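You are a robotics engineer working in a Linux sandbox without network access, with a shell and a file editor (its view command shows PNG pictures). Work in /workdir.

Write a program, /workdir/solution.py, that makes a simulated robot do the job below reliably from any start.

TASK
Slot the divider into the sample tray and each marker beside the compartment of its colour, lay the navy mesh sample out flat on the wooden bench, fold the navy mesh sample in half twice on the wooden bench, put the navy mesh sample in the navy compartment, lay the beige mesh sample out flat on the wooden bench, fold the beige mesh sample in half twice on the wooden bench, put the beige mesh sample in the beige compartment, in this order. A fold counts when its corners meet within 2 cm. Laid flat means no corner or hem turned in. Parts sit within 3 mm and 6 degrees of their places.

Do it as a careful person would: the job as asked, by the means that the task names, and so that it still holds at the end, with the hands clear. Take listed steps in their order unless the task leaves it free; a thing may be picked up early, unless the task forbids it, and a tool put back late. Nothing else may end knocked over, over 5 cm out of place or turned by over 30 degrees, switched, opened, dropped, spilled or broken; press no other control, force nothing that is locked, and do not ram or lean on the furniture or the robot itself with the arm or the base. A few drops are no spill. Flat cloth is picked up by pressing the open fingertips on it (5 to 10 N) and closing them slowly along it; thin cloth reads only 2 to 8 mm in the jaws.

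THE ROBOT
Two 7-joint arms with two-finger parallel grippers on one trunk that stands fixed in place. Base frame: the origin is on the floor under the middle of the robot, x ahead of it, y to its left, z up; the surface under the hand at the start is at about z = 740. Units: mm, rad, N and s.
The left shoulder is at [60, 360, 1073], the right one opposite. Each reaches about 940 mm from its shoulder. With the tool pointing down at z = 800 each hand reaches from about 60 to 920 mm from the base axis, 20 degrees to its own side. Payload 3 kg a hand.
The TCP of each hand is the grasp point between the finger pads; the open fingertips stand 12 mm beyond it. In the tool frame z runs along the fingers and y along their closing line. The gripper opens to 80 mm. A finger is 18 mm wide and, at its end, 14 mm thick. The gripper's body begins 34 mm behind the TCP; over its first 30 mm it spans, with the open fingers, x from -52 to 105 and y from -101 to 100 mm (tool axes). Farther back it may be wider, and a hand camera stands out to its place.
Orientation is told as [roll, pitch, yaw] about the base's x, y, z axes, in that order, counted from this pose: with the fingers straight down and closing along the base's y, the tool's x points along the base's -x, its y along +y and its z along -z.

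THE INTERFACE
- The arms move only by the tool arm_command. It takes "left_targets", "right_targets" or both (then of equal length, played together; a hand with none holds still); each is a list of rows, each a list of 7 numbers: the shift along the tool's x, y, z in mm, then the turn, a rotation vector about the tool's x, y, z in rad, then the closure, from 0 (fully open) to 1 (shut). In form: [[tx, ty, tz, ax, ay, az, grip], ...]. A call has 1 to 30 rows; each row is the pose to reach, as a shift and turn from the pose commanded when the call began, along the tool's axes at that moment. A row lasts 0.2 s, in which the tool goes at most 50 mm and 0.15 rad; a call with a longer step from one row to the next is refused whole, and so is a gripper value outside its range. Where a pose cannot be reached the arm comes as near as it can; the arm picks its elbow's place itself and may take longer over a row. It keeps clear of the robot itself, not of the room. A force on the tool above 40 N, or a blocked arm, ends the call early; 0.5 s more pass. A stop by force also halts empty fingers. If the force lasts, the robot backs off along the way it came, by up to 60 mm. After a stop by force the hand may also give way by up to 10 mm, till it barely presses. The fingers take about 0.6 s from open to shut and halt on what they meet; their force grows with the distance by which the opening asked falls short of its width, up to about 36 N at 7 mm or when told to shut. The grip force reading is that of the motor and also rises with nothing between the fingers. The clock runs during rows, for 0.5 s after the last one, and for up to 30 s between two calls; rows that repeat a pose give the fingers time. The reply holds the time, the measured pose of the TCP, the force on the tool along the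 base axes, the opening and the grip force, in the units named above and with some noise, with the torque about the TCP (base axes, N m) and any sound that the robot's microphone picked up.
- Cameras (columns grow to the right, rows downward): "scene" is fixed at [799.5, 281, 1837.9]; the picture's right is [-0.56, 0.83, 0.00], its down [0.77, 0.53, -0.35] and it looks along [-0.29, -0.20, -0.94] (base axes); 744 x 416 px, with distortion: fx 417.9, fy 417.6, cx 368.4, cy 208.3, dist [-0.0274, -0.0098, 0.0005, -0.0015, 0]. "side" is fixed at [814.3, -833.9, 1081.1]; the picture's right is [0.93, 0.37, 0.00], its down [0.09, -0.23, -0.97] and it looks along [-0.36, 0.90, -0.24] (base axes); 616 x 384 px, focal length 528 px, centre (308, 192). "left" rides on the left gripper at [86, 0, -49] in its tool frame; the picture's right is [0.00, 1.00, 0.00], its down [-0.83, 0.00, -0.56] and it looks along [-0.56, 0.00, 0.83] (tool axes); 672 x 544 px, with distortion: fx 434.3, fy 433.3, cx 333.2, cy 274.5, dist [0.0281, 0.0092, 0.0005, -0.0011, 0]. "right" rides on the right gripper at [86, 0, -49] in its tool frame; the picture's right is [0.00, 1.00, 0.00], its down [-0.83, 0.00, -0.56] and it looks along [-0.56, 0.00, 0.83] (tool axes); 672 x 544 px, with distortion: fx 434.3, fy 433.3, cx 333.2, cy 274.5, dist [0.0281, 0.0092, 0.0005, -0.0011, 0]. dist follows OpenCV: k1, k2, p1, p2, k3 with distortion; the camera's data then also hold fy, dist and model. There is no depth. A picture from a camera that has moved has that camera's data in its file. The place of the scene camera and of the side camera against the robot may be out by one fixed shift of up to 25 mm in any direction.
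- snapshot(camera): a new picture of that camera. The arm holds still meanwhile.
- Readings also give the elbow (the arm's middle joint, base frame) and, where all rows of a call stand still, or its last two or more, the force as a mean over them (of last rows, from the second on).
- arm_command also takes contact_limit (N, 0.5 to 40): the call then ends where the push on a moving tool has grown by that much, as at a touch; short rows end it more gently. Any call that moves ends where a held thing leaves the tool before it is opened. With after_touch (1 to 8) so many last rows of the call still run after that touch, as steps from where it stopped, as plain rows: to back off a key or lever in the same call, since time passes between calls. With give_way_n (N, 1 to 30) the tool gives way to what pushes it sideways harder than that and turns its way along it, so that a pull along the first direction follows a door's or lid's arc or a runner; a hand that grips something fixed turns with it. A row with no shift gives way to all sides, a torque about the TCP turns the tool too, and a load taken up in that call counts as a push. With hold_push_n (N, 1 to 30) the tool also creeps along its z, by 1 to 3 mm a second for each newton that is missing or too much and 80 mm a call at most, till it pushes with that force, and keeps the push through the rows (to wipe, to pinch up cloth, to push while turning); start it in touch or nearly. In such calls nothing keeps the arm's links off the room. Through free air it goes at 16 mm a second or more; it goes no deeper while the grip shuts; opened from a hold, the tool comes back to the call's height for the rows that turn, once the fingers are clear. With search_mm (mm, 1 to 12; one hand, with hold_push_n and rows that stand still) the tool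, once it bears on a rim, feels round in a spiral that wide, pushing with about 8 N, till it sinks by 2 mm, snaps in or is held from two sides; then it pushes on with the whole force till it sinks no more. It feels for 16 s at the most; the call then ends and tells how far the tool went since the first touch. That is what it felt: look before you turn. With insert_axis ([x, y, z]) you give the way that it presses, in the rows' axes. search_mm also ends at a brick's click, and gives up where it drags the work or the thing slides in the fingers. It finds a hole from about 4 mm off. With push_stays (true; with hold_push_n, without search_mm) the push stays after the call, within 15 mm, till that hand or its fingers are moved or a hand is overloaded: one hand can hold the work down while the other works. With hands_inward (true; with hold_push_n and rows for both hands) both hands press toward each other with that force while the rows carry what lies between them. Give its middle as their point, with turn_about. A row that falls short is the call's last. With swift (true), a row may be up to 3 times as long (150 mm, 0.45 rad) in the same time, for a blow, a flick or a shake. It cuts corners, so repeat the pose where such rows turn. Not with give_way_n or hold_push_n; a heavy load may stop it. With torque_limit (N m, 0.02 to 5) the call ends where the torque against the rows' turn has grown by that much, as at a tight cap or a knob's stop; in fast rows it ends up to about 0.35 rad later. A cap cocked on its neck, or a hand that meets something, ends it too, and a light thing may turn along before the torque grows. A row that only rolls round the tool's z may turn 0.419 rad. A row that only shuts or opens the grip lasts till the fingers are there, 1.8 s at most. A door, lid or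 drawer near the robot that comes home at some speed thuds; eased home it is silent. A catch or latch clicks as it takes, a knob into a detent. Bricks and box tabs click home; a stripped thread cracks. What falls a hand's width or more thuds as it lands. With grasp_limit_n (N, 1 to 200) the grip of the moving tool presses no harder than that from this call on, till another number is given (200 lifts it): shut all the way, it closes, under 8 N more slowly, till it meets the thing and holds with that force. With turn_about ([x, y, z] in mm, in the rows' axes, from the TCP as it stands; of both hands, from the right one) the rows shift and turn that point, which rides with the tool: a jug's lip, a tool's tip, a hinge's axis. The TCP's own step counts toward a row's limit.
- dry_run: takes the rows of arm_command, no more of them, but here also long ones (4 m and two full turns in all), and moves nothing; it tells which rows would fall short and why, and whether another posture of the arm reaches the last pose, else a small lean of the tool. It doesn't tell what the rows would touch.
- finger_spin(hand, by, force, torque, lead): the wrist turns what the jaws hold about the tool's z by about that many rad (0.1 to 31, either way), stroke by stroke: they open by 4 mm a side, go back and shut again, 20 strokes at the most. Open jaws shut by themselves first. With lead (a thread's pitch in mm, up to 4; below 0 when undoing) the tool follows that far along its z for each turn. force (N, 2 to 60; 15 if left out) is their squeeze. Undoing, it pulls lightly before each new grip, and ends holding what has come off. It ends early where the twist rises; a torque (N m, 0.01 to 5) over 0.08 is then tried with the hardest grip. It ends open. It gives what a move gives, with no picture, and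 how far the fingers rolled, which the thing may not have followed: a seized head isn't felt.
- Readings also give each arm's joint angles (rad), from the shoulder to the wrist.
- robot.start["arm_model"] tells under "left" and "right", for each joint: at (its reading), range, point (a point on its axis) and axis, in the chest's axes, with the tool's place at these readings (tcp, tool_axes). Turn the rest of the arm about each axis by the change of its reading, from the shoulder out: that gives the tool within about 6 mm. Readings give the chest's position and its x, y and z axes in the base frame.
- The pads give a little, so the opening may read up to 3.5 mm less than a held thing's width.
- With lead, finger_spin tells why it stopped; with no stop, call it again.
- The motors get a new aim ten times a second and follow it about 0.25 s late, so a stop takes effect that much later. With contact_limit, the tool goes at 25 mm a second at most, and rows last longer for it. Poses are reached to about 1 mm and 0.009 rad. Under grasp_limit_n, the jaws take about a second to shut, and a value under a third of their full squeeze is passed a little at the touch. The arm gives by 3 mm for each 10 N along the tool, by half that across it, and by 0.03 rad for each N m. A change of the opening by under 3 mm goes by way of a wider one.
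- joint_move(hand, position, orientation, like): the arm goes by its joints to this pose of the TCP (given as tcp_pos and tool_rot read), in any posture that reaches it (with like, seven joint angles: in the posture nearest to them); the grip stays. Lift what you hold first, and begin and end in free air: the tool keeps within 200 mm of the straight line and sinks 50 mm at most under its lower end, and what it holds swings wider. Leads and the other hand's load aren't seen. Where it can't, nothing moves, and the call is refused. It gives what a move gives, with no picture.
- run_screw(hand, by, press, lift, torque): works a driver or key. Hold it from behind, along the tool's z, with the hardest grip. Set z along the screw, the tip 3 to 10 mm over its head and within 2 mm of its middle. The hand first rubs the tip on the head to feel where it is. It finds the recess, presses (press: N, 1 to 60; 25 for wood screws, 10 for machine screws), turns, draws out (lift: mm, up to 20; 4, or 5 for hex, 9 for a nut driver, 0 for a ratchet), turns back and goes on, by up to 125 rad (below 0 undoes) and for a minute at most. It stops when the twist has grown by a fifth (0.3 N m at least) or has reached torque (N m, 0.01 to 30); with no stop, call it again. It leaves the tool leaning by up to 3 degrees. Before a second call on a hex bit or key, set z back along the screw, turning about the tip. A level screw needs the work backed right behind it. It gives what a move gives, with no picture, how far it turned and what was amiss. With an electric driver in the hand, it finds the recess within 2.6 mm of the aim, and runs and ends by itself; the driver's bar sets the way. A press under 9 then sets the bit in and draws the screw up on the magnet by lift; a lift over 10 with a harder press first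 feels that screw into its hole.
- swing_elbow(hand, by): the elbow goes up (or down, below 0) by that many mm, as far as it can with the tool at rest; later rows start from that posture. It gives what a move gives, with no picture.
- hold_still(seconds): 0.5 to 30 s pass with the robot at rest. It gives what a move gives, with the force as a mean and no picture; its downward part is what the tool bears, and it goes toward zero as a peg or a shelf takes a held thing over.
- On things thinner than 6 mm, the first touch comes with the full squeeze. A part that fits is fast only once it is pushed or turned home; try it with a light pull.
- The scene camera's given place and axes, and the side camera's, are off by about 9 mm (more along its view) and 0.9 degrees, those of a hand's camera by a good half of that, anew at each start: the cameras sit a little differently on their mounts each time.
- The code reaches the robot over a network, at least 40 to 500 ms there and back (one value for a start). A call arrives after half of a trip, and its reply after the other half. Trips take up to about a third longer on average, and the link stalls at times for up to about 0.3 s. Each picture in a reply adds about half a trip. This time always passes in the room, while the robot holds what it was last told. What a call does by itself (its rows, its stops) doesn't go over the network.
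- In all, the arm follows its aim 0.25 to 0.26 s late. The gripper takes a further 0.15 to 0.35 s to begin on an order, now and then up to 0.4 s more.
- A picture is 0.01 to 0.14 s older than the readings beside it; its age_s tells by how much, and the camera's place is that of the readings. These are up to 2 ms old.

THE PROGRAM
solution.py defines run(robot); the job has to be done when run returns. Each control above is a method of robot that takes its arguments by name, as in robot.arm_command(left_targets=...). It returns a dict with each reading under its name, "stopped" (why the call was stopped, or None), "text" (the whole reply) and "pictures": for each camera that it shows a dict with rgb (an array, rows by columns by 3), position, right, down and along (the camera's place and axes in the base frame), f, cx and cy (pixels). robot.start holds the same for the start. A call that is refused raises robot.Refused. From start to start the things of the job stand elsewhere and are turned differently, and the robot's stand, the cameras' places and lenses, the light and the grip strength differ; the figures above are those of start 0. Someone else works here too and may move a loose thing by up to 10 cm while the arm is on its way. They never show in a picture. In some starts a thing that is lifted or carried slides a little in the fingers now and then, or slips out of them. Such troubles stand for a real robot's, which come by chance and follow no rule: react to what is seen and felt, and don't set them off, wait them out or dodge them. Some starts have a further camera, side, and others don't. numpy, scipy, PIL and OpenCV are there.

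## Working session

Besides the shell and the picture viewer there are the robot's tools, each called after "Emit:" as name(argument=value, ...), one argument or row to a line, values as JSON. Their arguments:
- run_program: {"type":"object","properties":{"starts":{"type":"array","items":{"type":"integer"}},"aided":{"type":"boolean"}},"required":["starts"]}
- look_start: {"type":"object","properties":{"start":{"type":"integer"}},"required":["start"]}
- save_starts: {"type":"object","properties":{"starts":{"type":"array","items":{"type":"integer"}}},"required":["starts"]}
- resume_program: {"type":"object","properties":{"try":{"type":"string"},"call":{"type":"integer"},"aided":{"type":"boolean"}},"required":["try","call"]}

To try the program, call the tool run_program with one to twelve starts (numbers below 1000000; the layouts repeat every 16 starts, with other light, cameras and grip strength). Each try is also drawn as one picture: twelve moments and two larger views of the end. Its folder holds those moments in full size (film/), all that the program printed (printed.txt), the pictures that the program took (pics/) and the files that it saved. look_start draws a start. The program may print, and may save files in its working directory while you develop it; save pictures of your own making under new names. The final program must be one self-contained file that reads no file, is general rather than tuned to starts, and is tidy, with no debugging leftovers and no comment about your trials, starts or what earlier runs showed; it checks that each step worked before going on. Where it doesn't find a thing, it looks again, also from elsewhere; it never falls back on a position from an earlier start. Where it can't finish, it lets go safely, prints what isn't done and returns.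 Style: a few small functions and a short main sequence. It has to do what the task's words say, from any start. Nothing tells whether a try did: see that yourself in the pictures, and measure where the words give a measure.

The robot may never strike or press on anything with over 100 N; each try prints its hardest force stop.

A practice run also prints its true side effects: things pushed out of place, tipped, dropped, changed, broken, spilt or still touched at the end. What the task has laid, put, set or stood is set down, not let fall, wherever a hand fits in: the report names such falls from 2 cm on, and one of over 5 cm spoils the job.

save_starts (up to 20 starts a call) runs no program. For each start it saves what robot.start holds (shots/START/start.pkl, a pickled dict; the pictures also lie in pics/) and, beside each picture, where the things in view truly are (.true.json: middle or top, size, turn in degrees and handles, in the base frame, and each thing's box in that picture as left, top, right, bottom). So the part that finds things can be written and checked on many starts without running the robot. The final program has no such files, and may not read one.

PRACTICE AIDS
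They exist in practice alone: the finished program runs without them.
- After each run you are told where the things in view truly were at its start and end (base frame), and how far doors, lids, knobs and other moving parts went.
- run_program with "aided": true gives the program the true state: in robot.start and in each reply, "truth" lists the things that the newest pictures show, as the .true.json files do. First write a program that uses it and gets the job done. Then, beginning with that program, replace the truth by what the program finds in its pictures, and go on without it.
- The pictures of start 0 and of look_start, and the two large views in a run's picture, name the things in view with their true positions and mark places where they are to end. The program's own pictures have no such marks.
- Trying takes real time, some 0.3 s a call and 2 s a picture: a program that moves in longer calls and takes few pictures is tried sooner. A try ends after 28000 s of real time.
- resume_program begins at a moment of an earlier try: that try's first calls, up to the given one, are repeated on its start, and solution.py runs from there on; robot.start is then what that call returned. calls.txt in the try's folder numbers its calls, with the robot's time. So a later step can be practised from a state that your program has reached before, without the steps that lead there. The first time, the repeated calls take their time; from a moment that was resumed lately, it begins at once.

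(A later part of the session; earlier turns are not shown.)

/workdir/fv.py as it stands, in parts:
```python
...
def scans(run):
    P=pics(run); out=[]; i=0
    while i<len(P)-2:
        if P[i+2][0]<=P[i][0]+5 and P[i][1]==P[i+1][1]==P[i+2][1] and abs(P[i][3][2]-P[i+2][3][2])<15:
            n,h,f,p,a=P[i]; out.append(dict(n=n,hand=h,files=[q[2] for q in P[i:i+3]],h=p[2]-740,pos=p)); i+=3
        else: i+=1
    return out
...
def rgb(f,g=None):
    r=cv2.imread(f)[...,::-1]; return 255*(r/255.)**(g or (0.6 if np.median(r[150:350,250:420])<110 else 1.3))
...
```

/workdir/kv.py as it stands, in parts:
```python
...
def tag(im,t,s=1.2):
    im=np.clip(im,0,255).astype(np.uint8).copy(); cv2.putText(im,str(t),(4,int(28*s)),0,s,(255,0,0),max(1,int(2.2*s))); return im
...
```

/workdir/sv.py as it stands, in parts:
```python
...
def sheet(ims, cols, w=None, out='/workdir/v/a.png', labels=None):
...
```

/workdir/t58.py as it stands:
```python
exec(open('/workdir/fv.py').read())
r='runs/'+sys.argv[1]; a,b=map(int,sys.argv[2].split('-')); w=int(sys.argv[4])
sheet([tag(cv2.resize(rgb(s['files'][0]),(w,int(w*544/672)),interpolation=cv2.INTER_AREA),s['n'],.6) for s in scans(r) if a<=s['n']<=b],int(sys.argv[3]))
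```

Emit:
run_program(
  starts=[600,601,602,603,604,605,606,607,608,609,610,611],
)

```text
start 600: the program ran to its end; ended at 1487 s after 775 calls; force stops 0; side effects: none; picture: runs/056_start600/film.png
truly, at the start (base frame, mm): tray divider middle [812.0, -66.0, 767.0], turned -91.0 degrees; navy marker middle [698.0, -178.0, 761.0], turned 83.0 degrees; beige marker middle [640.0, -13.0, 761.0], turned 62.0 degrees; navy mesh sample middle [456.0, 306.0, 756.0]; wooden bench top [723.0, -260.0, 740.0], turned -90.0 degrees; navy compartment top [503.0, -369.0, 746.0], turned -90.0 degrees; beige mesh sample middle [776.0, 333.0, 757.0]; beige compartment top [703.0, -369.0, 746.0], turned -90.0 degrees; sample tray middle [603.0, -400.0, 755.0], turned -90.0 degrees; divider rest middle [782.0, -66.0, 749.0], turned -91.0 degrees
truly, at the end (base frame, mm): tray divider middle [590.0, -380.0, 764.0], turned 91.0 degrees; navy marker middle [493.0, -533.0, 777.0], turned 92.0 degrees; beige marker middle [693.0, -528.0, 777.0], turned 91.0 degrees; navy mesh sample middle [493.0, -371.0, 759.0]; wooden bench top [723.0, -260.0, 740.0], turned -90.0 degrees; navy compartment top [490.0, -382.0, 746.0], turned -89.0 degrees; beige mesh sample middle [687.0, -361.0, 756.0]; beige compartment top [689.0, -378.0, 746.0], turned -89.0 degrees
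truly, parts that move: light switch rocker turns from -7 (shut) to 7 (open) degrees: 7 at the start, 7 to 7 on the way, 7 at the end
Done: find the tray.
Done: slot the divider.
Done: slot the navy marker.
Done: slot the beige marker.
Done: find a bare place on the bench.
The navy sample lies flat.
The navy sample in 2 layers: corners 3 mm apart, hump 6 mm.
The navy sample in 2 layers: corners 5 mm apart, hump 5 mm.
The navy sample in 4 layers: corners 23 mm apart, hump 3 mm.
The navy sample came out badly and is laid out again.
The navy sample lies flat.
The navy sample in 2 layers: corners 8 mm apart, hump 5 mm.
The navy sample in 2 layers: corners 6 mm apart, hump 4 mm.
The navy sample in 4 layers: corners 7 mm apart, hump 10 mm.
The navy sample in 4 layers: corners 6 mm apart, hump 5 mm.
The navy sample in 4 layers: corners 3 mm apart, hump 9 mm.
The navy sample in 4 layers: corners 4 mm apart, hump 5 mm.
Done: lay out, fold and stow the navy sample.
The beige sample lies flat.
The beige sample in 2 layers: corners 13 mm apart, hump 6 mm.
The beige sample in 2 layers: corners 6 mm apart, hump 4 mm.
The beige sample in 4 layers: corners 12 mm apart, hump 8 mm.
The beige sample in 4 layers: corners 15 mm apart, hump 3 mm.
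Done: lay out, fold and stow the beige sample.
Done: check that the samples are still in their compartments.
Done: check that the parts are still in their slots.

start 601: the program ran to its end; ended at 895 s after 510 calls; force stops 0; side effects: none; picture: runs/056_start601/film.png
truly, at the start (base frame, mm): tray divider middle [820.0, -67.0, 767.0], turned -92.0 degrees; navy marker middle [777.0, -89.0, 770.0], turned -153.0 degrees; beige marker middle [731.0, -18.0, 768.0], turned -178.0 degrees; navy mesh sample middle [456.0, 306.0, 756.0]; wooden bench top [723.0, -260.0, 740.0], turned -90.0 degrees; navy compartment top [503.0, -369.0, 746.0], turned -90.0 degrees; beige mesh sample middle [757.0, 314.0, 756.0]; beige compartment top [703.0, -369.0, 746.0], turned -90.0 degrees; sample tray middle [603.0, -400.0, 755.0], turned -90.0 degrees; divider rest middle [790.0, -65.0, 749.0], turned -92.0 degrees
truly, at the end (base frame, mm): tray divider middle [595.0, -366.0, 764.0], turned -90.0 degrees; navy marker middle [495.0, -516.0, 777.0], turned -90.0 degrees; beige marker middle [695.0, -517.0, 777.0], turned -90.0 degrees; navy mesh sample middle [500.0, -349.0, 759.0]; wooden bench top [723.0, -260.0, 740.0], turned -90.0 degrees; navy compartment top [495.0, -366.0, 746.0], turned -90.0 degrees; beige mesh sample middle [698.0, -363.0, 756.0]; beige compartment top [695.0, -366.0, 746.0], turned -90.0 degrees
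Done: find the tray.
Done: slot the divider.
Done: slot the navy marker.
Done: slot the beige marker.
Done: find a bare place on the bench.
The navy sample lies flat.
The navy sample in 2 layers: corners 12 mm apart, hump 9 mm.
The navy sample in 2 layers: corners 10 mm apart, hump 4 mm.
The navy sample in 4 layers: corners 8 mm apart, hump 10 mm.
The navy sample in 4 layers: corners 2 mm apart, hump 1 mm.
Done: lay out, fold and stow the navy sample.
The beige sample lies flat.
The beige sample in 2 layers: corners 10 mm apart, hump 6 mm.
The beige sample in 2 layers: corners 15 mm apart, hump 5 mm.
The beige sample in 4 layers: corners 10 mm apart, hump 4 mm.
The beige sample in 4 layers: corners 8 mm apart, hump 3 mm.
Done: lay out, fold and stow the beige sample.
Done: check that the samples are still in their compartments.
Done: check that the parts are still in their slots.

start 602: the program ran to its end; ended at 2130 s after 981 calls; force stops 0; side effects: none; picture: runs/056_start602/film.png
truly, at the start (base frame, mm): tray divider middle [767.0, -9.0, 767.0], turned -92.0 degrees; navy marker middle [713.0, -119.0, 770.0], turned 28.0 degrees; beige marker middle [620.0, 33.0, 761.0], turned 4.0 degrees; navy mesh sample middle [406.0, 356.0, 756.0]; wooden bench top [673.0, -210.0, 740.0], turned -90.0 degrees; navy compartment top [453.0, -319.0, 746.0], turned -90.0 degrees; beige mesh sample middle [713.0, 359.0, 756.0]; beige compartment top [653.0, -319.0, 746.0], turned -90.0 degrees; sample tray middle [553.0, -350.0, 755.0], turned -90.0 degrees; divider rest middle [737.0, -8.0, 749.0], turned -92.0 degrees
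truly, at the end (base frame, mm): tray divider middle [546.0, -320.0, 764.0], turned -90.0 degrees; navy marker middle [445.0, -470.0, 777.0], turned 90.0 degrees; beige marker middle [645.0, -471.0, 777.0], turned 90.0 degrees; navy mesh sample middle [445.0, -304.0, 755.0]; wooden bench top [673.0, -210.0, 740.0], turned -90.0 degrees; navy compartment top [446.0, -319.0, 746.0], turned -90.0 degrees; beige mesh sample middle [489.0, 21.0, 742.0]; beige compartment top [646.0, -320.0, 746.0], turned -90.0 degrees
Done: find the tray.
Done: slot the divider.
Done: slot the navy marker.
Done: slot the beige marker.
Done: find a bare place on the bench.
The navy sample lies flat.
The navy sample in 2 layers: corners 17 mm apart, hump 7 mm.
The navy sample in 2 layers: corners 12 mm apart, hump 5 mm.
The navy sample in 4 layers: corners 10 mm apart, hump 6 mm.
The navy sample in 4 layers: corners 8 mm apart, hump 4 mm.
Done: lay out, fold and stow the navy sample.
Stopped by Trouble('the samples are taking too long'). Not done: lay out, fold and stow the beige sample; check that the samples are still in their compartments; check that the parts are still in their slots.

start 603: the program ran to its end; ended at 1621 s after 903 calls; force stops 0; side effects: none; picture: runs/056_start603/film.png
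truly, at the start (base frame, mm): tray divider middle [813.0, -50.0, 767.0], turned -90.0 degrees; navy marker middle [714.0, -122.0, 766.0], turned 176.0 degrees; beige marker middle [673.0, -19.0, 761.0], turned -153.0 degrees; navy mesh sample middle [456.0, 307.0, 756.0]; wooden bench top [723.0, -260.0, 740.0], turned -90.0 degrees; navy compartment top [503.0, -369.0, 746.0], turned -90.0 degrees; beige mesh sample middle [777.0, 330.0, 756.0]; beige compartment top [703.0, -369.0, 746.0], turned -90.0 degrees; sample tray middle [603.0, -400.0, 755.0], turned -90.0 degrees; divider rest middle [783.0, -50.0, 749.0], turned -90.0 degrees
truly, at the end (base frame, mm): tray divider middle [598.0, -364.0, 764.0], turned 90.0 degrees; navy marker middle [498.0, -515.0, 777.0], turned 90.0 degrees; beige marker middle [697.0, -515.0, 777.0], turned -90.0 degrees; navy mesh sample middle [499.0, -351.0, 756.0]; wooden bench top [723.0, -260.0, 740.0], turned -90.0 degrees; navy compartment top [498.0, -364.0, 746.0], turned -90.0 degrees; beige mesh sample middle [697.0, -351.0, 755.0]; beige compartment top [698.0, -365.0, 746.0], turned -90.0 degrees
Done: find the tray.
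Done: slot the divider.
Done: slot the navy marker.
Done: slot the beige marker.
Done: find a bare place on the bench.
The navy sample lies flat.
The navy sample in 2 layers: corners 8 mm apart, hump 5 mm.
The navy sample in 2 layers: corners 6 mm apart, hump 4 mm.
The navy sample in 4 layers: corners 9 mm apart, hump 8 mm.
The navy sample in 4 layers: corners 13 mm apart, hump 27 mm.
The navy sample in 4 layers: corners 10 mm apart, hump 2 mm.
Done: lay out, fold and stow the navy sample.
The beige sample lies flat.
The beige sample in 2 layers: corners 10 mm apart, hump 7 mm.
The beige sample in 2 layers: corners 4 mm apart, hump 4 mm.
The beige sample in 4 layers: corners 11 mm apart, hump 10 mm.
The beige sample in 4 layers: corners 14 mm apart, hump 2 mm.
Done: lay out, fold and stow the beige sample.
Done: check that the samples are still in their compartments.
Done: check that the parts are still in their slots.

start 604: the program ran to its end; ended at 1196 s after 598 calls; force stops 0; side effects: none; picture: runs/056_start604/film.png
truly, at the start (base frame, mm): tray divider middle [865.0, -23.0, 767.0], turned -94.0 degrees; navy marker middle [814.0, -90.0, 770.0], turned 162.0 degrees; beige marker middle [769.0, 72.0, 765.0], turned 142.0 degrees; navy mesh sample middle [506.0, 356.0, 756.0]; wooden bench top [773.0, -210.0, 740.0], turned -90.0 degrees; navy compartment top [553.0, -319.0, 746.0], turned -90.0 degrees; beige mesh sample middle [851.0, 386.0, 756.0]; beige compartment top [753.0, -319.0, 746.0], turned -90.0 degrees; sample tray middle [653.0, -350.0, 755.0], turned -90.0 degrees
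truly, at the end (base frame, mm): tray divider middle [654.0, -313.0, 764.0], turned 89.0 degrees; navy marker middle [551.0, -463.0, 777.0], turned 89.0 degrees; beige marker middle [751.0, -465.0, 777.0], turned -91.0 degrees; navy mesh sample middle [553.0, -305.0, 756.0]; wooden bench top [773.0, -210.0, 740.0], turned -90.0 degrees; navy compartment top [553.0, -311.0, 746.0], turned -91.0 degrees; beige mesh sample middle [759.0, -302.0, 760.0]; beige compartment top [753.0, -314.0, 746.0], turned -91.0 degrees
truly, parts that move: light switch rocker turns from -7 (shut) to 7 (open) degrees: 7 at the start, 7 to 7 on the way, 7 at the end
Done: find the tray.
Done: slot the divider.
Done: slot the navy marker.
Done: slot the beige marker.
Done: find a bare place on the bench.
The navy sample lies flat.
The navy sample in 2 layers: corners 11 mm apart, hump 7 mm.
The navy sample in 2 layers: corners 4 mm apart, hump 4 mm.
The navy sample in 4 layers: corners 11 mm apart, hump 8 mm.
The navy sample in 4 layers: corners 11 mm apart, hump 3 mm.
Done: lay out, fold and stow the navy sample.
The beige sample lies flat.
The beige sample in 2 layers: corners 11 mm apart, hump 7 mm.
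The beige sample in 2 layers: corners 10 mm apart, hump 4 mm.
The beige sample in 4 layers: corners 11 mm apart, hump 5 mm.
The beige sample in 4 layers: corners 6 mm apart, hump 15 mm.
The beige sample in 4 layers: corners 5 mm apart, hump 7 mm.
Done: lay out, fold and stow the beige sample.
Done: check that the samples are still in their compartments.
Done: check that the parts are still in their slots.

start 605: the program ran to its end; ended at 1192 s after 598 calls; force stops 0; side effects: none; picture: runs/056_start605/film.png
truly, at the start (base frame, mm): tray divider middle [820.0, -67.0, 767.0], turned -91.0 degrees; navy marker middle [730.0, -165.0, 768.0], turned 20.0 degrees; beige marker middle [656.0, 20.0, 761.0], turned 140.0 degrees; navy mesh sample middle [456.0, 307.0, 756.0]; wooden bench top [723.0, -260.0, 740.0], turned -90.0 degrees; navy compartment top [503.0, -369.0, 746.0], turned -90.0 degrees; beige mesh sample middle [774.0, 330.0, 756.0]; beige compartment top [703.0, -369.0, 746.0], turned -90.0 degrees; sample tray middle [603.0, -400.0, 755.0], turned -90.0 degrees; divider rest middle [790.0, -66.0, 749.0], turned -91.0 degrees
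truly, at the end (base frame, mm): tray divider middle [598.0, -362.0, 764.0], turned 90.0 degrees; navy marker middle [497.0, -512.0, 777.0], turned 90.0 degrees; beige marker middle [697.0, -513.0, 777.0], turned 90.0 degrees; navy mesh sample middle [498.0, -350.0, 756.0]; wooden bench top [723.0, -260.0, 740.0], turned -90.0 degrees; navy compartment top [498.0, -362.0, 746.0], turned -90.0 degrees; beige mesh sample middle [699.0, -355.0, 755.0]; beige compartment top [698.0, -363.0, 746.0], turned -90.0 degrees
Done: find the tray.
Done: slot the divider.
Done: slot the navy marker.
Done: slot the beige marker.
Done: find a bare place on the bench.
The navy sample lies flat.
The navy sample in 2 layers: corners 11 mm apart, hump 7 mm.
The navy sample in 2 layers: corners 8 mm apart, hump 5 mm.
The navy sample in 4 layers: corners 7 mm apart, hump 9 mm.
The navy sample in 4 layers: corners 7 mm apart, hump 4 mm.
Done: lay out, fold and stow the navy sample.
The beige sample lies flat.
The beige sample in 2 layers: corners 10 mm apart, hump 6 mm.
The beige sample in 2 layers: corners 11 mm apart, hump 5 mm.
The beige sample in 4 layers: corners 13 mm apart, hump 9 mm.
The beige sample in 4 layers: corners 10 mm apart, hump 19 mm.
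The beige sample in 4 layers: corners 11 mm apart, hump 2 mm.
Done: lay out, fold and stow the beige sample.
Done: check that the samples are still in their compartments.
Done: check that the parts are still in their slots.

start 606: the program ran to its end; ended at 1065 s after 541 calls; force stops 0; side effects: none; picture: runs/056_start606/film.png
truly, at the start (base frame, mm): tray divider middle [813.0, -50.0, 767.0], turned -90.0 degrees; navy marker middle [682.0, -184.0, 761.0], turned 118.0 degrees; beige marker middle [674.0, -34.0, 761.0], turned -106.0 degrees; navy mesh sample middle [456.0, 306.0, 756.0]; wooden bench top [723.0, -260.0, 740.0], turned -90.0 degrees; navy compartment top [503.0, -369.0, 746.0], turned -90.0 degrees; beige mesh sample middle [767.0, 289.0, 756.0]; beige compartment top [703.0, -369.0, 746.0], turned -90.0 degrees; sample tray middle [603.0, -400.0, 755.0], turned -90.0 degrees; divider rest middle [783.0, -50.0, 749.0], turned -90.0 degrees
truly, at the end (base frame, mm): tray divider middle [600.0, -366.0, 764.0], turned 90.0 degrees; navy marker middle [499.0, -517.0, 777.0], turned 90.0 degrees; beige marker middle [699.0, -517.0, 777.0], turned -90.0 degrees; navy mesh sample middle [502.0, -357.0, 756.0]; wooden bench top [723.0, -260.0, 740.0], turned -90.0 degrees; navy compartment top [500.0, -366.0, 746.0], turned -90.0 degrees; beige mesh sample middle [704.0, -361.0, 757.0]; beige compartment top [700.0, -367.0, 746.0], turned -90.0 degrees
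truly, parts that move: light switch rocker turns from -7 (shut) to 7 (open) degrees: 7 at the start, 7 to 7 on the way, 7 at the end
Done: find the tray.
Done: slot the divider.
Done: slot the navy marker.
Done: slot the beige marker.
Done: find a bare place on the bench.
The navy sample lies flat.
The navy sample in 2 layers: corners 9 mm apart, hump 6 mm.
The navy sample in 2 layers: corners 9 mm apart, hump 3 mm.
The navy sample in 4 layers: corners 8 mm apart, hump 10 mm.
The navy sample in 4 layers: corners 9 mm apart, hump 4 mm.
Done: lay out, fold and stow the navy sample.
The beige sample lies flat.
The beige sample in 2 layers: corners 11 mm apart, hump 6 mm.
The beige sample in 2 layers: corners 15 mm apart, hump 4 mm.
The beige sample in 4 layers: corners 14 mm apart, hump 7 mm.
The beige sample in 4 layers: corners 9 mm apart, hump 17 mm.
The beige sample in 4 layers: corners 9 mm apart, hump 11 mm.
Done: lay out, fold and stow the beige sample.
Done: check that the samples are still in their compartments.
Done: check that the parts are still in their slots.

start 607: the program ran to its end; ended at 872 s after 528 calls; force stops 0; side effects: none; picture: runs/056_start607/film.png
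truly, at the start (base frame, mm): tray divider middle [821.0, -83.0, 767.0], turned -101.0 degrees; navy marker middle [765.0, -91.0, 770.0], turned 102.0 degrees; beige marker middle [747.0, 95.0, 761.0], turned -148.0 degrees; navy mesh sample middle [456.0, 307.0, 756.0]; wooden bench top [723.0, -260.0, 740.0], turned -90.0 degrees; navy compartment top [503.0, -369.0, 746.0], turned -90.0 degrees; beige mesh sample middle [791.0, 328.0, 756.0]; beige compartment top [703.0, -369.0, 746.0], turned -90.0 degrees; sample tray middle [603.0, -400.0, 755.0], turned -90.0 degrees; divider rest middle [792.0, -77.0, 749.0], turned -101.0 degrees
truly, at the end (base frame, mm): tray divider middle [601.0, -370.0, 764.0], turned -90.0 degrees; navy marker middle [501.0, -520.0, 777.0], turned 90.0 degrees; beige marker middle [701.0, -520.0, 777.0], turned -90.0 degrees; navy mesh sample middle [502.0, -356.0, 756.0]; wooden bench top [723.0, -260.0, 740.0], turned -90.0 degrees; navy compartment top [501.0, -370.0, 746.0], turned -90.0 degrees; beige mesh sample middle [705.0, -360.0, 756.0]; beige compartment top [701.0, -369.0, 746.0], turned -90.0 degrees
Done: find the tray.
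Done: slot the divider.
Done: slot the navy marker.
Done: slot the beige marker.
Done: find a bare place on the bench.
The navy sample lies flat.
The navy sample in 2 layers: corners 5 mm apart, hump 6 mm.
The navy sample in 2 layers: corners 7 mm apart, hump 5 mm.
The navy sample in 4 layers: corners 12 mm apart, hump 4 mm.
The navy sample in 4 layers: corners 6 mm apart, hump 2 mm.
Done: lay out, fold and stow the navy sample.
The beige sample lies flat.
The beige sample in 2 layers: corners 13 mm apart, hump 7 mm.
The beige sample in 2 layers: corners 16 mm apart, hump 4 mm.
The beige sample in 4 layers: corners 10 mm apart, hump 6 mm.
The beige sample in 4 layers: corners 7 mm apart, hump 5 mm.
Done: lay out, fold and stow the beige sample.
Done: check that the samples are still in their compartments.
Done: check that the parts are still in their slots.

start 608: the program ran to its end; ended at 1533 s after 820 calls; force stops 0; side effects: none; picture: runs/056_start608/film.png
truly, at the start (base frame, mm): tray divider middle [813.0, 50.0, 767.0], turned -90.0 degrees; navy marker middle [784.0, -104.0, 752.0], turned -119.0 degrees; beige marker middle [712.0, 119.0, 766.0], turned -161.0 degrees; navy mesh sample middle [456.0, 407.0, 756.0]; wooden bench top [723.0, -160.0, 740.0], turned -90.0 degrees; navy compartment top [503.0, -269.0, 746.0], turned -90.0 degrees; beige mesh sample middle [768.0, 385.0, 757.0]; beige compartment top [703.0, -269.0, 746.0], turned -90.0 degrees; sample tray middle [603.0, -300.0, 755.0], turned -90.0 degrees; divider rest middle [783.0, 50.0, 749.0], turned -90.0 degrees
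truly, at the end (base frame, mm): tray divider middle [606.0, -285.0, 764.0], turned 88.0 degrees; navy marker middle [500.0, -431.0, 777.0], turned -92.0 degrees; beige marker middle [700.0, -439.0, 777.0], turned -92.0 degrees; navy mesh sample middle [511.0, -267.0, 756.0]; wooden bench top [723.0, -160.0, 740.0], turned -90.0 degrees; navy compartment top [506.0, -281.0, 746.0], turned -92.0 degrees; beige mesh sample middle [708.0, -280.0, 755.0]; beige compartment top [706.0, -288.0, 746.0], turned -92.0 degrees
Done: find the tray.
Done: slot the divider.
Done: slot the navy marker.
Done: slot the beige marker.
Done: find a bare place on the bench.
The navy sample lies flat.
The navy sample came out badly and is laid out again.
The navy sample lies flat.
The navy sample in 2 layers: corners 8 mm apart, hump 4 mm.
The navy sample in 2 layers: corners 4 mm apart, hump 9 mm.
The navy sample in 4 layers: corners 8 mm apart, hump 12 mm.
The navy sample in 4 layers: corners 7 mm apart, hump 3 mm.
Done: lay out, fold and stow the navy sample.
The beige sample lies flat.
The beige sample in 2 layers: corners 12 mm apart, hump 5 mm.
The beige sample in 2 layers: corners 12 mm apart, hump 4 mm.
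The beige sample in 4 layers: corners 11 mm apart, hump 8 mm.
The beige sample in 4 layers: corners 8 mm apart, hump 4 mm.
The beige sample in 4 layers: corners 11 mm apart, hump 2 mm.
Done: lay out, fold and stow the beige sample.
Done: check that the samples are still in their compartments.
Done: check that the parts are still in their slots.

start 609: the program ran to its end; ended at 658 s after 426 calls; force stops 0; side effects: none; picture: runs/056_start609/film.png
truly, at the start (base frame, mm): tray divider middle [813.0, -100.0, 767.0], turned -90.0 degrees; navy marker middle [663.0, -133.0, 761.0], turned 16.0 degrees; beige marker middle [677.0, 32.0, 761.0], turned -131.0 degrees; navy mesh sample middle [456.0, 257.0, 756.0]; wooden bench top [723.0, -310.0, 740.0], turned -90.0 degrees; navy compartment top [503.0, -419.0, 746.0], turned -90.0 degrees; beige mesh sample middle [781.0, 281.0, 756.0]; beige compartment top [703.0, -419.0, 746.0], turned -90.0 degrees; sample tray middle [603.0, -450.0, 755.0], turned -90.0 degrees; divider rest middle [783.0, -100.0, 749.0], turned -90.0 degrees
truly, at the end (base frame, mm): tray divider middle [856.0, -125.0, 749.0], turned -95.0 degrees; navy marker middle [663.0, -133.0, 761.0], turned 16.0 degrees; beige marker middle [677.0, 32.0, 761.0], turned -131.0 degrees; navy mesh sample middle [456.0, 257.0, 756.0]; wooden bench top [723.0, -310.0, 740.0], turned -90.0 degrees; navy compartment top [503.0, -419.0, 746.0], turned -90.0 degrees; beige mesh sample middle [781.0, 281.0, 756.0]; beige compartment top [703.0, -419.0, 746.0], turned -90.0 degrees
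Done: find the tray.
Stopped by Trouble('the divider would not go into its slot'). Not done: slot the divider; slot the navy marker; slot the beige marker; find a bare place on the bench; lay out, fold and stow the navy sample; lay out, fold and stow the beige sample; check that the samples are still in their compartments; check that the parts are still in their slots.

start 610: the program ran to its end; ended at 1662 s after 837 calls; force stops 0; side effects: none; picture: runs/056_start610/film.png
truly, at the start (base frame, mm): tray divider middle [770.0, 3.0, 767.0], turned -87.0 degrees; navy marker middle [647.0, -62.0, 761.0], turned 11.0 degrees; beige marker middle [587.0, 71.0, 761.0], turned -93.0 degrees; navy mesh sample middle [406.0, 357.0, 756.0]; wooden bench top [673.0, -210.0, 740.0], turned -90.0 degrees; navy compartment top [453.0, -319.0, 746.0], turned -90.0 degrees; beige mesh sample middle [731.0, 338.0, 757.0]; beige compartment top [653.0, -319.0, 746.0], turned -90.0 degrees; sample tray middle [553.0, -350.0, 755.0], turned -90.0 degrees; divider rest middle [740.0, 1.0, 749.0], turned -87.0 degrees
truly, at the end (base frame, mm): tray divider middle [540.0, -331.0, 764.0], turned 91.0 degrees; navy marker middle [441.0, -483.0, 777.0], turned 91.0 degrees; beige marker middle [641.0, -481.0, 777.0], turned -89.0 degrees; navy mesh sample middle [440.0, -321.0, 756.0]; wooden bench top [673.0, -210.0, 740.0], turned -90.0 degrees; navy compartment top [440.0, -333.0, 746.0], turned -89.0 degrees; beige mesh sample middle [639.0, -319.0, 757.0]; beige compartment top [640.0, -331.0, 746.0], turned -89.0 degrees
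Done: find the tray.
Done: slot the divider.
Done: slot the navy marker.
Done: slot the beige marker.
Done: find a bare place on the bench.
The navy sample lies flat.
The navy sample in 2 layers: corners 6 mm apart, hump 5 mm.
The navy sample in 2 layers: corners 7 mm apart, hump 4 mm.
The navy sample in 4 layers: corners 6 mm apart, hump 9 mm.
The navy sample in 4 layers: corners 5 mm apart, hump 2 mm.
The navy sample in 4 layers: corners 9 mm apart, hump 13 mm.
The navy sample in 4 layers: corners 5 mm apart, hump 8 mm.
Done: lay out, fold and stow the navy sample.
The beige sample lies flat.
The beige sample in 2 layers: corners 7 mm apart, hump 6 mm.
The beige sample in 2 layers: corners 6 mm apart, hump 4 mm.
The beige sample in 4 layers: corners 15 mm apart, hump 7 mm.
The beige sample in 4 layers: corners 17 mm apart, hump 8 mm.
Done: lay out, fold and stow the beige sample.
Done: check that the samples are still in their compartments.
Done: check that the parts are still in their slots.

start 611: the program ran to its end; ended at 2167 s after 1156 calls; force stops 0; side effects: none; picture: runs/056_start611/film.png
truly, at the start (base frame, mm): tray divider middle [763.0, -150.0, 767.0], turned -90.0 degrees; navy marker middle [633.0, -270.0, 761.0], turned 85.0 degrees; beige marker middle [690.0, -14.0, 767.0], turned -85.0 degrees; navy mesh sample middle [406.0, 206.0, 756.0]; wooden bench top [673.0, -360.0, 740.0], turned -90.0 degrees; navy compartment top [453.0, -469.0, 746.0], turned -90.0 degrees; beige mesh sample middle [732.0, 214.0, 756.0]; beige compartment top [653.0, -469.0, 746.0], turned -90.0 degrees; sample tray middle [553.0, -500.0, 755.0], turned -90.0 degrees; divider rest middle [733.0, -150.0, 749.0], turned -90.0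 degrees
truly, at the end (base frame, mm): tray divider middle [548.0, -460.0, 764.0], turned 90.0 degrees; navy marker middle [447.0, -610.0, 777.0], turned 90.0 degrees; beige marker middle [647.0, -611.0, 777.0], turned -91.0 degrees; navy mesh sample middle [449.0, -449.0, 756.0]; wooden bench top [673.0, -360.0, 740.0], turned -90.0 degrees; navy compartment top [448.0, -459.0, 746.0], turned -90.0 degrees; beige mesh sample middle [650.0, -454.0, 756.0]; beige compartment top [648.0, -460.0, 746.0], turned -90.0 degrees; sample tray middle [548.0, -491.0, 755.0], turned -90.0 degrees
Done: find the tray.
Done: slot the divider.
Done: slot the navy marker.
Done: slot the beige marker.
Done: find a bare place on the bench.
The navy sample lies flat.
The navy sample in 2 layers: corners 8 mm apart, hump 4 mm.
The navy sample in 2 layers: corners 5 mm apart, hump 5 mm.
The navy sample in 4 layers: corners 37 mm apart, hump 4 mm.
The navy sample came out badly and is laid out again.
The navy sample lies flat.
The navy sample in 2 layers: corners 10 mm apart, hump 5 mm.
The navy sample in 2 layers: corners 8 mm apart, hump 5 mm.
The navy sample in 4 layers: corners 11 mm apart, hump 8 mm.
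The navy sample in 4 layers: corners 7 mm apart, hump 2 mm.
The navy sample in 4 layers: corners 8 mm apart, hump 18 mm.
The navy sample in 4 layers: corners 9 mm apart, hump 5 mm.
Done: lay out, fold and stow the navy sample.
The beige sample lies flat.
The beige sample in 2 layers: corners 4 mm apart, hump 7 mm.
The beige sample in 2 layers: corners 5 mm apart, hump 5 mm.
The beige sample in 4 layers: corners 13 mm apart, hump 8 mm.
The beige sample in 4 layers: corners 6 mm apart, hump 5 mm.
The beige sample in 4 layers: corners 19 mm apart, hump 11 mm.
The beige sample in 4 layers: corners 16 mm apart, hump 6 mm.
Done: lay out, fold and stow the beige sample.
Done: check that the samples are still in their compartments.
Done: check that the parts are still in their slots.
```

```bash
cd /workdir; for d in runs/056_start*; do echo "== $d"; grep -v -E "Done: (find|slot)" $d/printed.txt | sed 's/The //; s/ sample//; s/ layers: corners/L/; s/ mm apart, hump/,/; s/ mm\.//' | cut -c1-110 | tr '\n' '|'; echo; done
```

```text
== runs/056_start600
navy lies flat.|navy in 2L 3, 6|navy in 2L 5, 5|navy in 4L 23, 3|navy came out badly and is laid out again.|navy lies flat.|navy in 2L 8, 5|navy in 2L 6, 4|navy in 4L 7, 10|navy in 4L 6, 5|navy in 4L 3, 9|navy in 4L 4, 5|Done: lay out, fold and stow the navy.|beige lies flat.|beige in 2L 13, 6|beige in 2L 6, 4|beige in 4L 12, 8|beige in 4L 15, 3|Done: lay out, fold and stow the beige.|Done: check that thes are still in their compartments.|Done: check that the parts are still in their slots.|
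== runs/056_start601
navy lies flat.|navy in 2L 12, 9|navy in 2L 10, 4|navy in 4L 8, 10|navy in 4L 2, 1|Done: lay out, fold and stow the navy.|beige lies flat.|beige in 2L 10, 6|beige in 2L 15, 5|beige in 4L 10, 4|beige in 4L 8, 3|Done: lay out, fold and stow the beige.|Done: check that thes are still in their compartments.|Done: check that the parts are still in their slots.|
== runs/056_start602
navy lies flat.|navy in 2L 17, 7|navy in 2L 12, 5|navy in 4L 10, 6|navy in 4L 8, 4|Done: lay out, fold and stow the navy.|Stopped by Trouble('thes are taking too long'). Not done: lay out, fold and stow the beige sample; check that |
== runs/056_start603
navy lies flat.|navy in 2L 8, 5|navy in 2L 6, 4|navy in 4L 9, 8|navy in 4L 13, 27|navy in 4L 10, 2|Done: lay out, fold and stow the navy.|beige lies flat.|beige in 2L 10, 7|beige in 2L 4, 4|beige in 4L 11, 10|beige in 4L 14, 2|Done: lay out, fold and stow the beige.|Done: check that thes are still in their compartments.|Done: check that the parts are still in their slots.|
== runs/056_start604
navy lies flat.|navy in 2L 11, 7|navy in 2L 4, 4|navy in 4L 11, 8|navy in 4L 11, 3|Done: lay out, fold and stow the navy.|beige lies flat.|beige in 2L 11, 7|beige in 2L 10, 4|beige in 4L 11, 5|beige in 4L 6, 15|beige in 4L 5, 7|Done: lay out, fold and stow the beige.|Done: check that thes are still in their compartments.|Done: check that the parts are still in their slots.|
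== runs/056_start605
navy lies flat.|navy in 2L 11, 7|navy in 2L 8, 5|navy in 4L 7, 9|navy in 4L 7, 4|Done: lay out, fold and stow the navy.|beige lies flat.|beige in 2L 10, 6|beige in 2L 11, 5|beige in 4L 13, 9|beige in 4L 10, 19|beige in 4L 11, 2|Done: lay out, fold and stow the beige.|Done: check that thes are still in their compartments.|Done: check that the parts are still in their slots.|
== runs/056_start606
navy lies flat.|navy in 2L 9, 6|navy in 2L 9, 3|navy in 4L 8, 10|navy in 4L 9, 4|Done: lay out, fold and stow the navy.|beige lies flat.|beige in 2L 11, 6|beige in 2L 15, 4|beige in 4L 14, 7|beige in 4L 9, 17|beige in 4L 9, 11|Done: lay out, fold and stow the beige.|Done: check that thes are still in their compartments.|Done: check that the parts are still in their slots.|
== runs/056_start607
navy lies flat.|navy in 2L 5, 6|navy in 2L 7, 5|navy in 4L 12, 4|navy in 4L 6, 2|Done: lay out, fold and stow the navy.|beige lies flat.|beige in 2L 13, 7|beige in 2L 16, 4|beige in 4L 10, 6|beige in 4L 7, 5|Done: lay out, fold and stow the beige.|Done: check that thes are still in their compartments.|Done: check that the parts are still in their slots.|
== runs/056_start608
navy lies flat.|navy came out badly and is laid out again.|navy lies flat.|navy in 2L 8, 4|navy in 2L 4, 9|navy in 4L 8, 12|navy in 4L 7, 3|Done: lay out, fold and stow the navy.|beige lies flat.|beige in 2L 12, 5|beige in 2L 12, 4|beige in 4L 11, 8|beige in 4L 8, 4|beige in 4L 11, 2|Done: lay out, fold and stow the beige.|Done: check that thes are still in their compartments.|Done: check that the parts are still in their slots.|
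== runs/056_start609
Stopped by Trouble('the divider would not go into its slot'). Not done: slot the divider; slot the navy marker|
== runs/056_start610
navy lies flat.|navy in 2L 6, 5|navy in 2L 7, 4|navy in 4L 6, 9|navy in 4L 5, 2|navy in 4L 9, 13|navy in 4L 5, 8|Done: lay out, fold and stow the navy.|beige lies flat.|beige in 2L 7, 6|beige in 2L 6, 4|beige in 4L 15, 7|beige in 4L 17, 8|Done: lay out, fold and stow the beige.|Done: check that thes are still in their compartments.|Done: check that the parts are still in their slots.|
== runs/056_start611
navy lies flat.|navy in 2L 8, 4|navy in 2L 5, 5|navy in 4L 37, 4|navy came out badly and is laid out again.|navy lies flat.|navy in 2L 10, 5|navy in 2L 8, 5|navy in 4L 11, 8|navy in 4L 7, 2|navy in 4L 8, 18|navy in 4L 9, 5|Done: lay out, fold and stow the navy.|beige lies flat.|beige in 2L 4, 7|beige in 2L 5, 5|beige in 4L 13, 8|beige in 4L 6, 5|beige in 4L 19, 11|beige in 4L 16, 6|Done: lay out, fold and stow the beige.|Done: check that thes are still in their compartments.|Done: check that the parts are still in their slots.|
```

```bash
cd /workdir; cat > t67.py <<'E'
exec(open('/workdir/fv.py').read())
ims=[]
for k in (600,601,603,604,605,606,607,608,610,611):
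    r=f'runs/056_start{k}'; S=scans(r); T=[s for s in S if 300<s['h']<400][-2:]
    for s in T: ims.append(tag(rgb(s['files'][0])[50:390,140:520].copy(),f"{k} {s['n']}",.6))
sheet(ims,5); os.rename('v/a.png','v/b.png')
E
python3 t67.py; python3 t58.py 056_start602 400-2000 8 240; cp v/a.png v/c.png; cut -c1-150 runs/056_start609/calls.txt | head -5
```

```text
1 3.2 s joint_move
2 4.9 s joint_move
3 6.0 s hold_still
4 6.3 s snapshot
5 8.2 s joint_move
```

View /workdir/v/b.png

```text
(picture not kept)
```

View /workdir/v/c.png

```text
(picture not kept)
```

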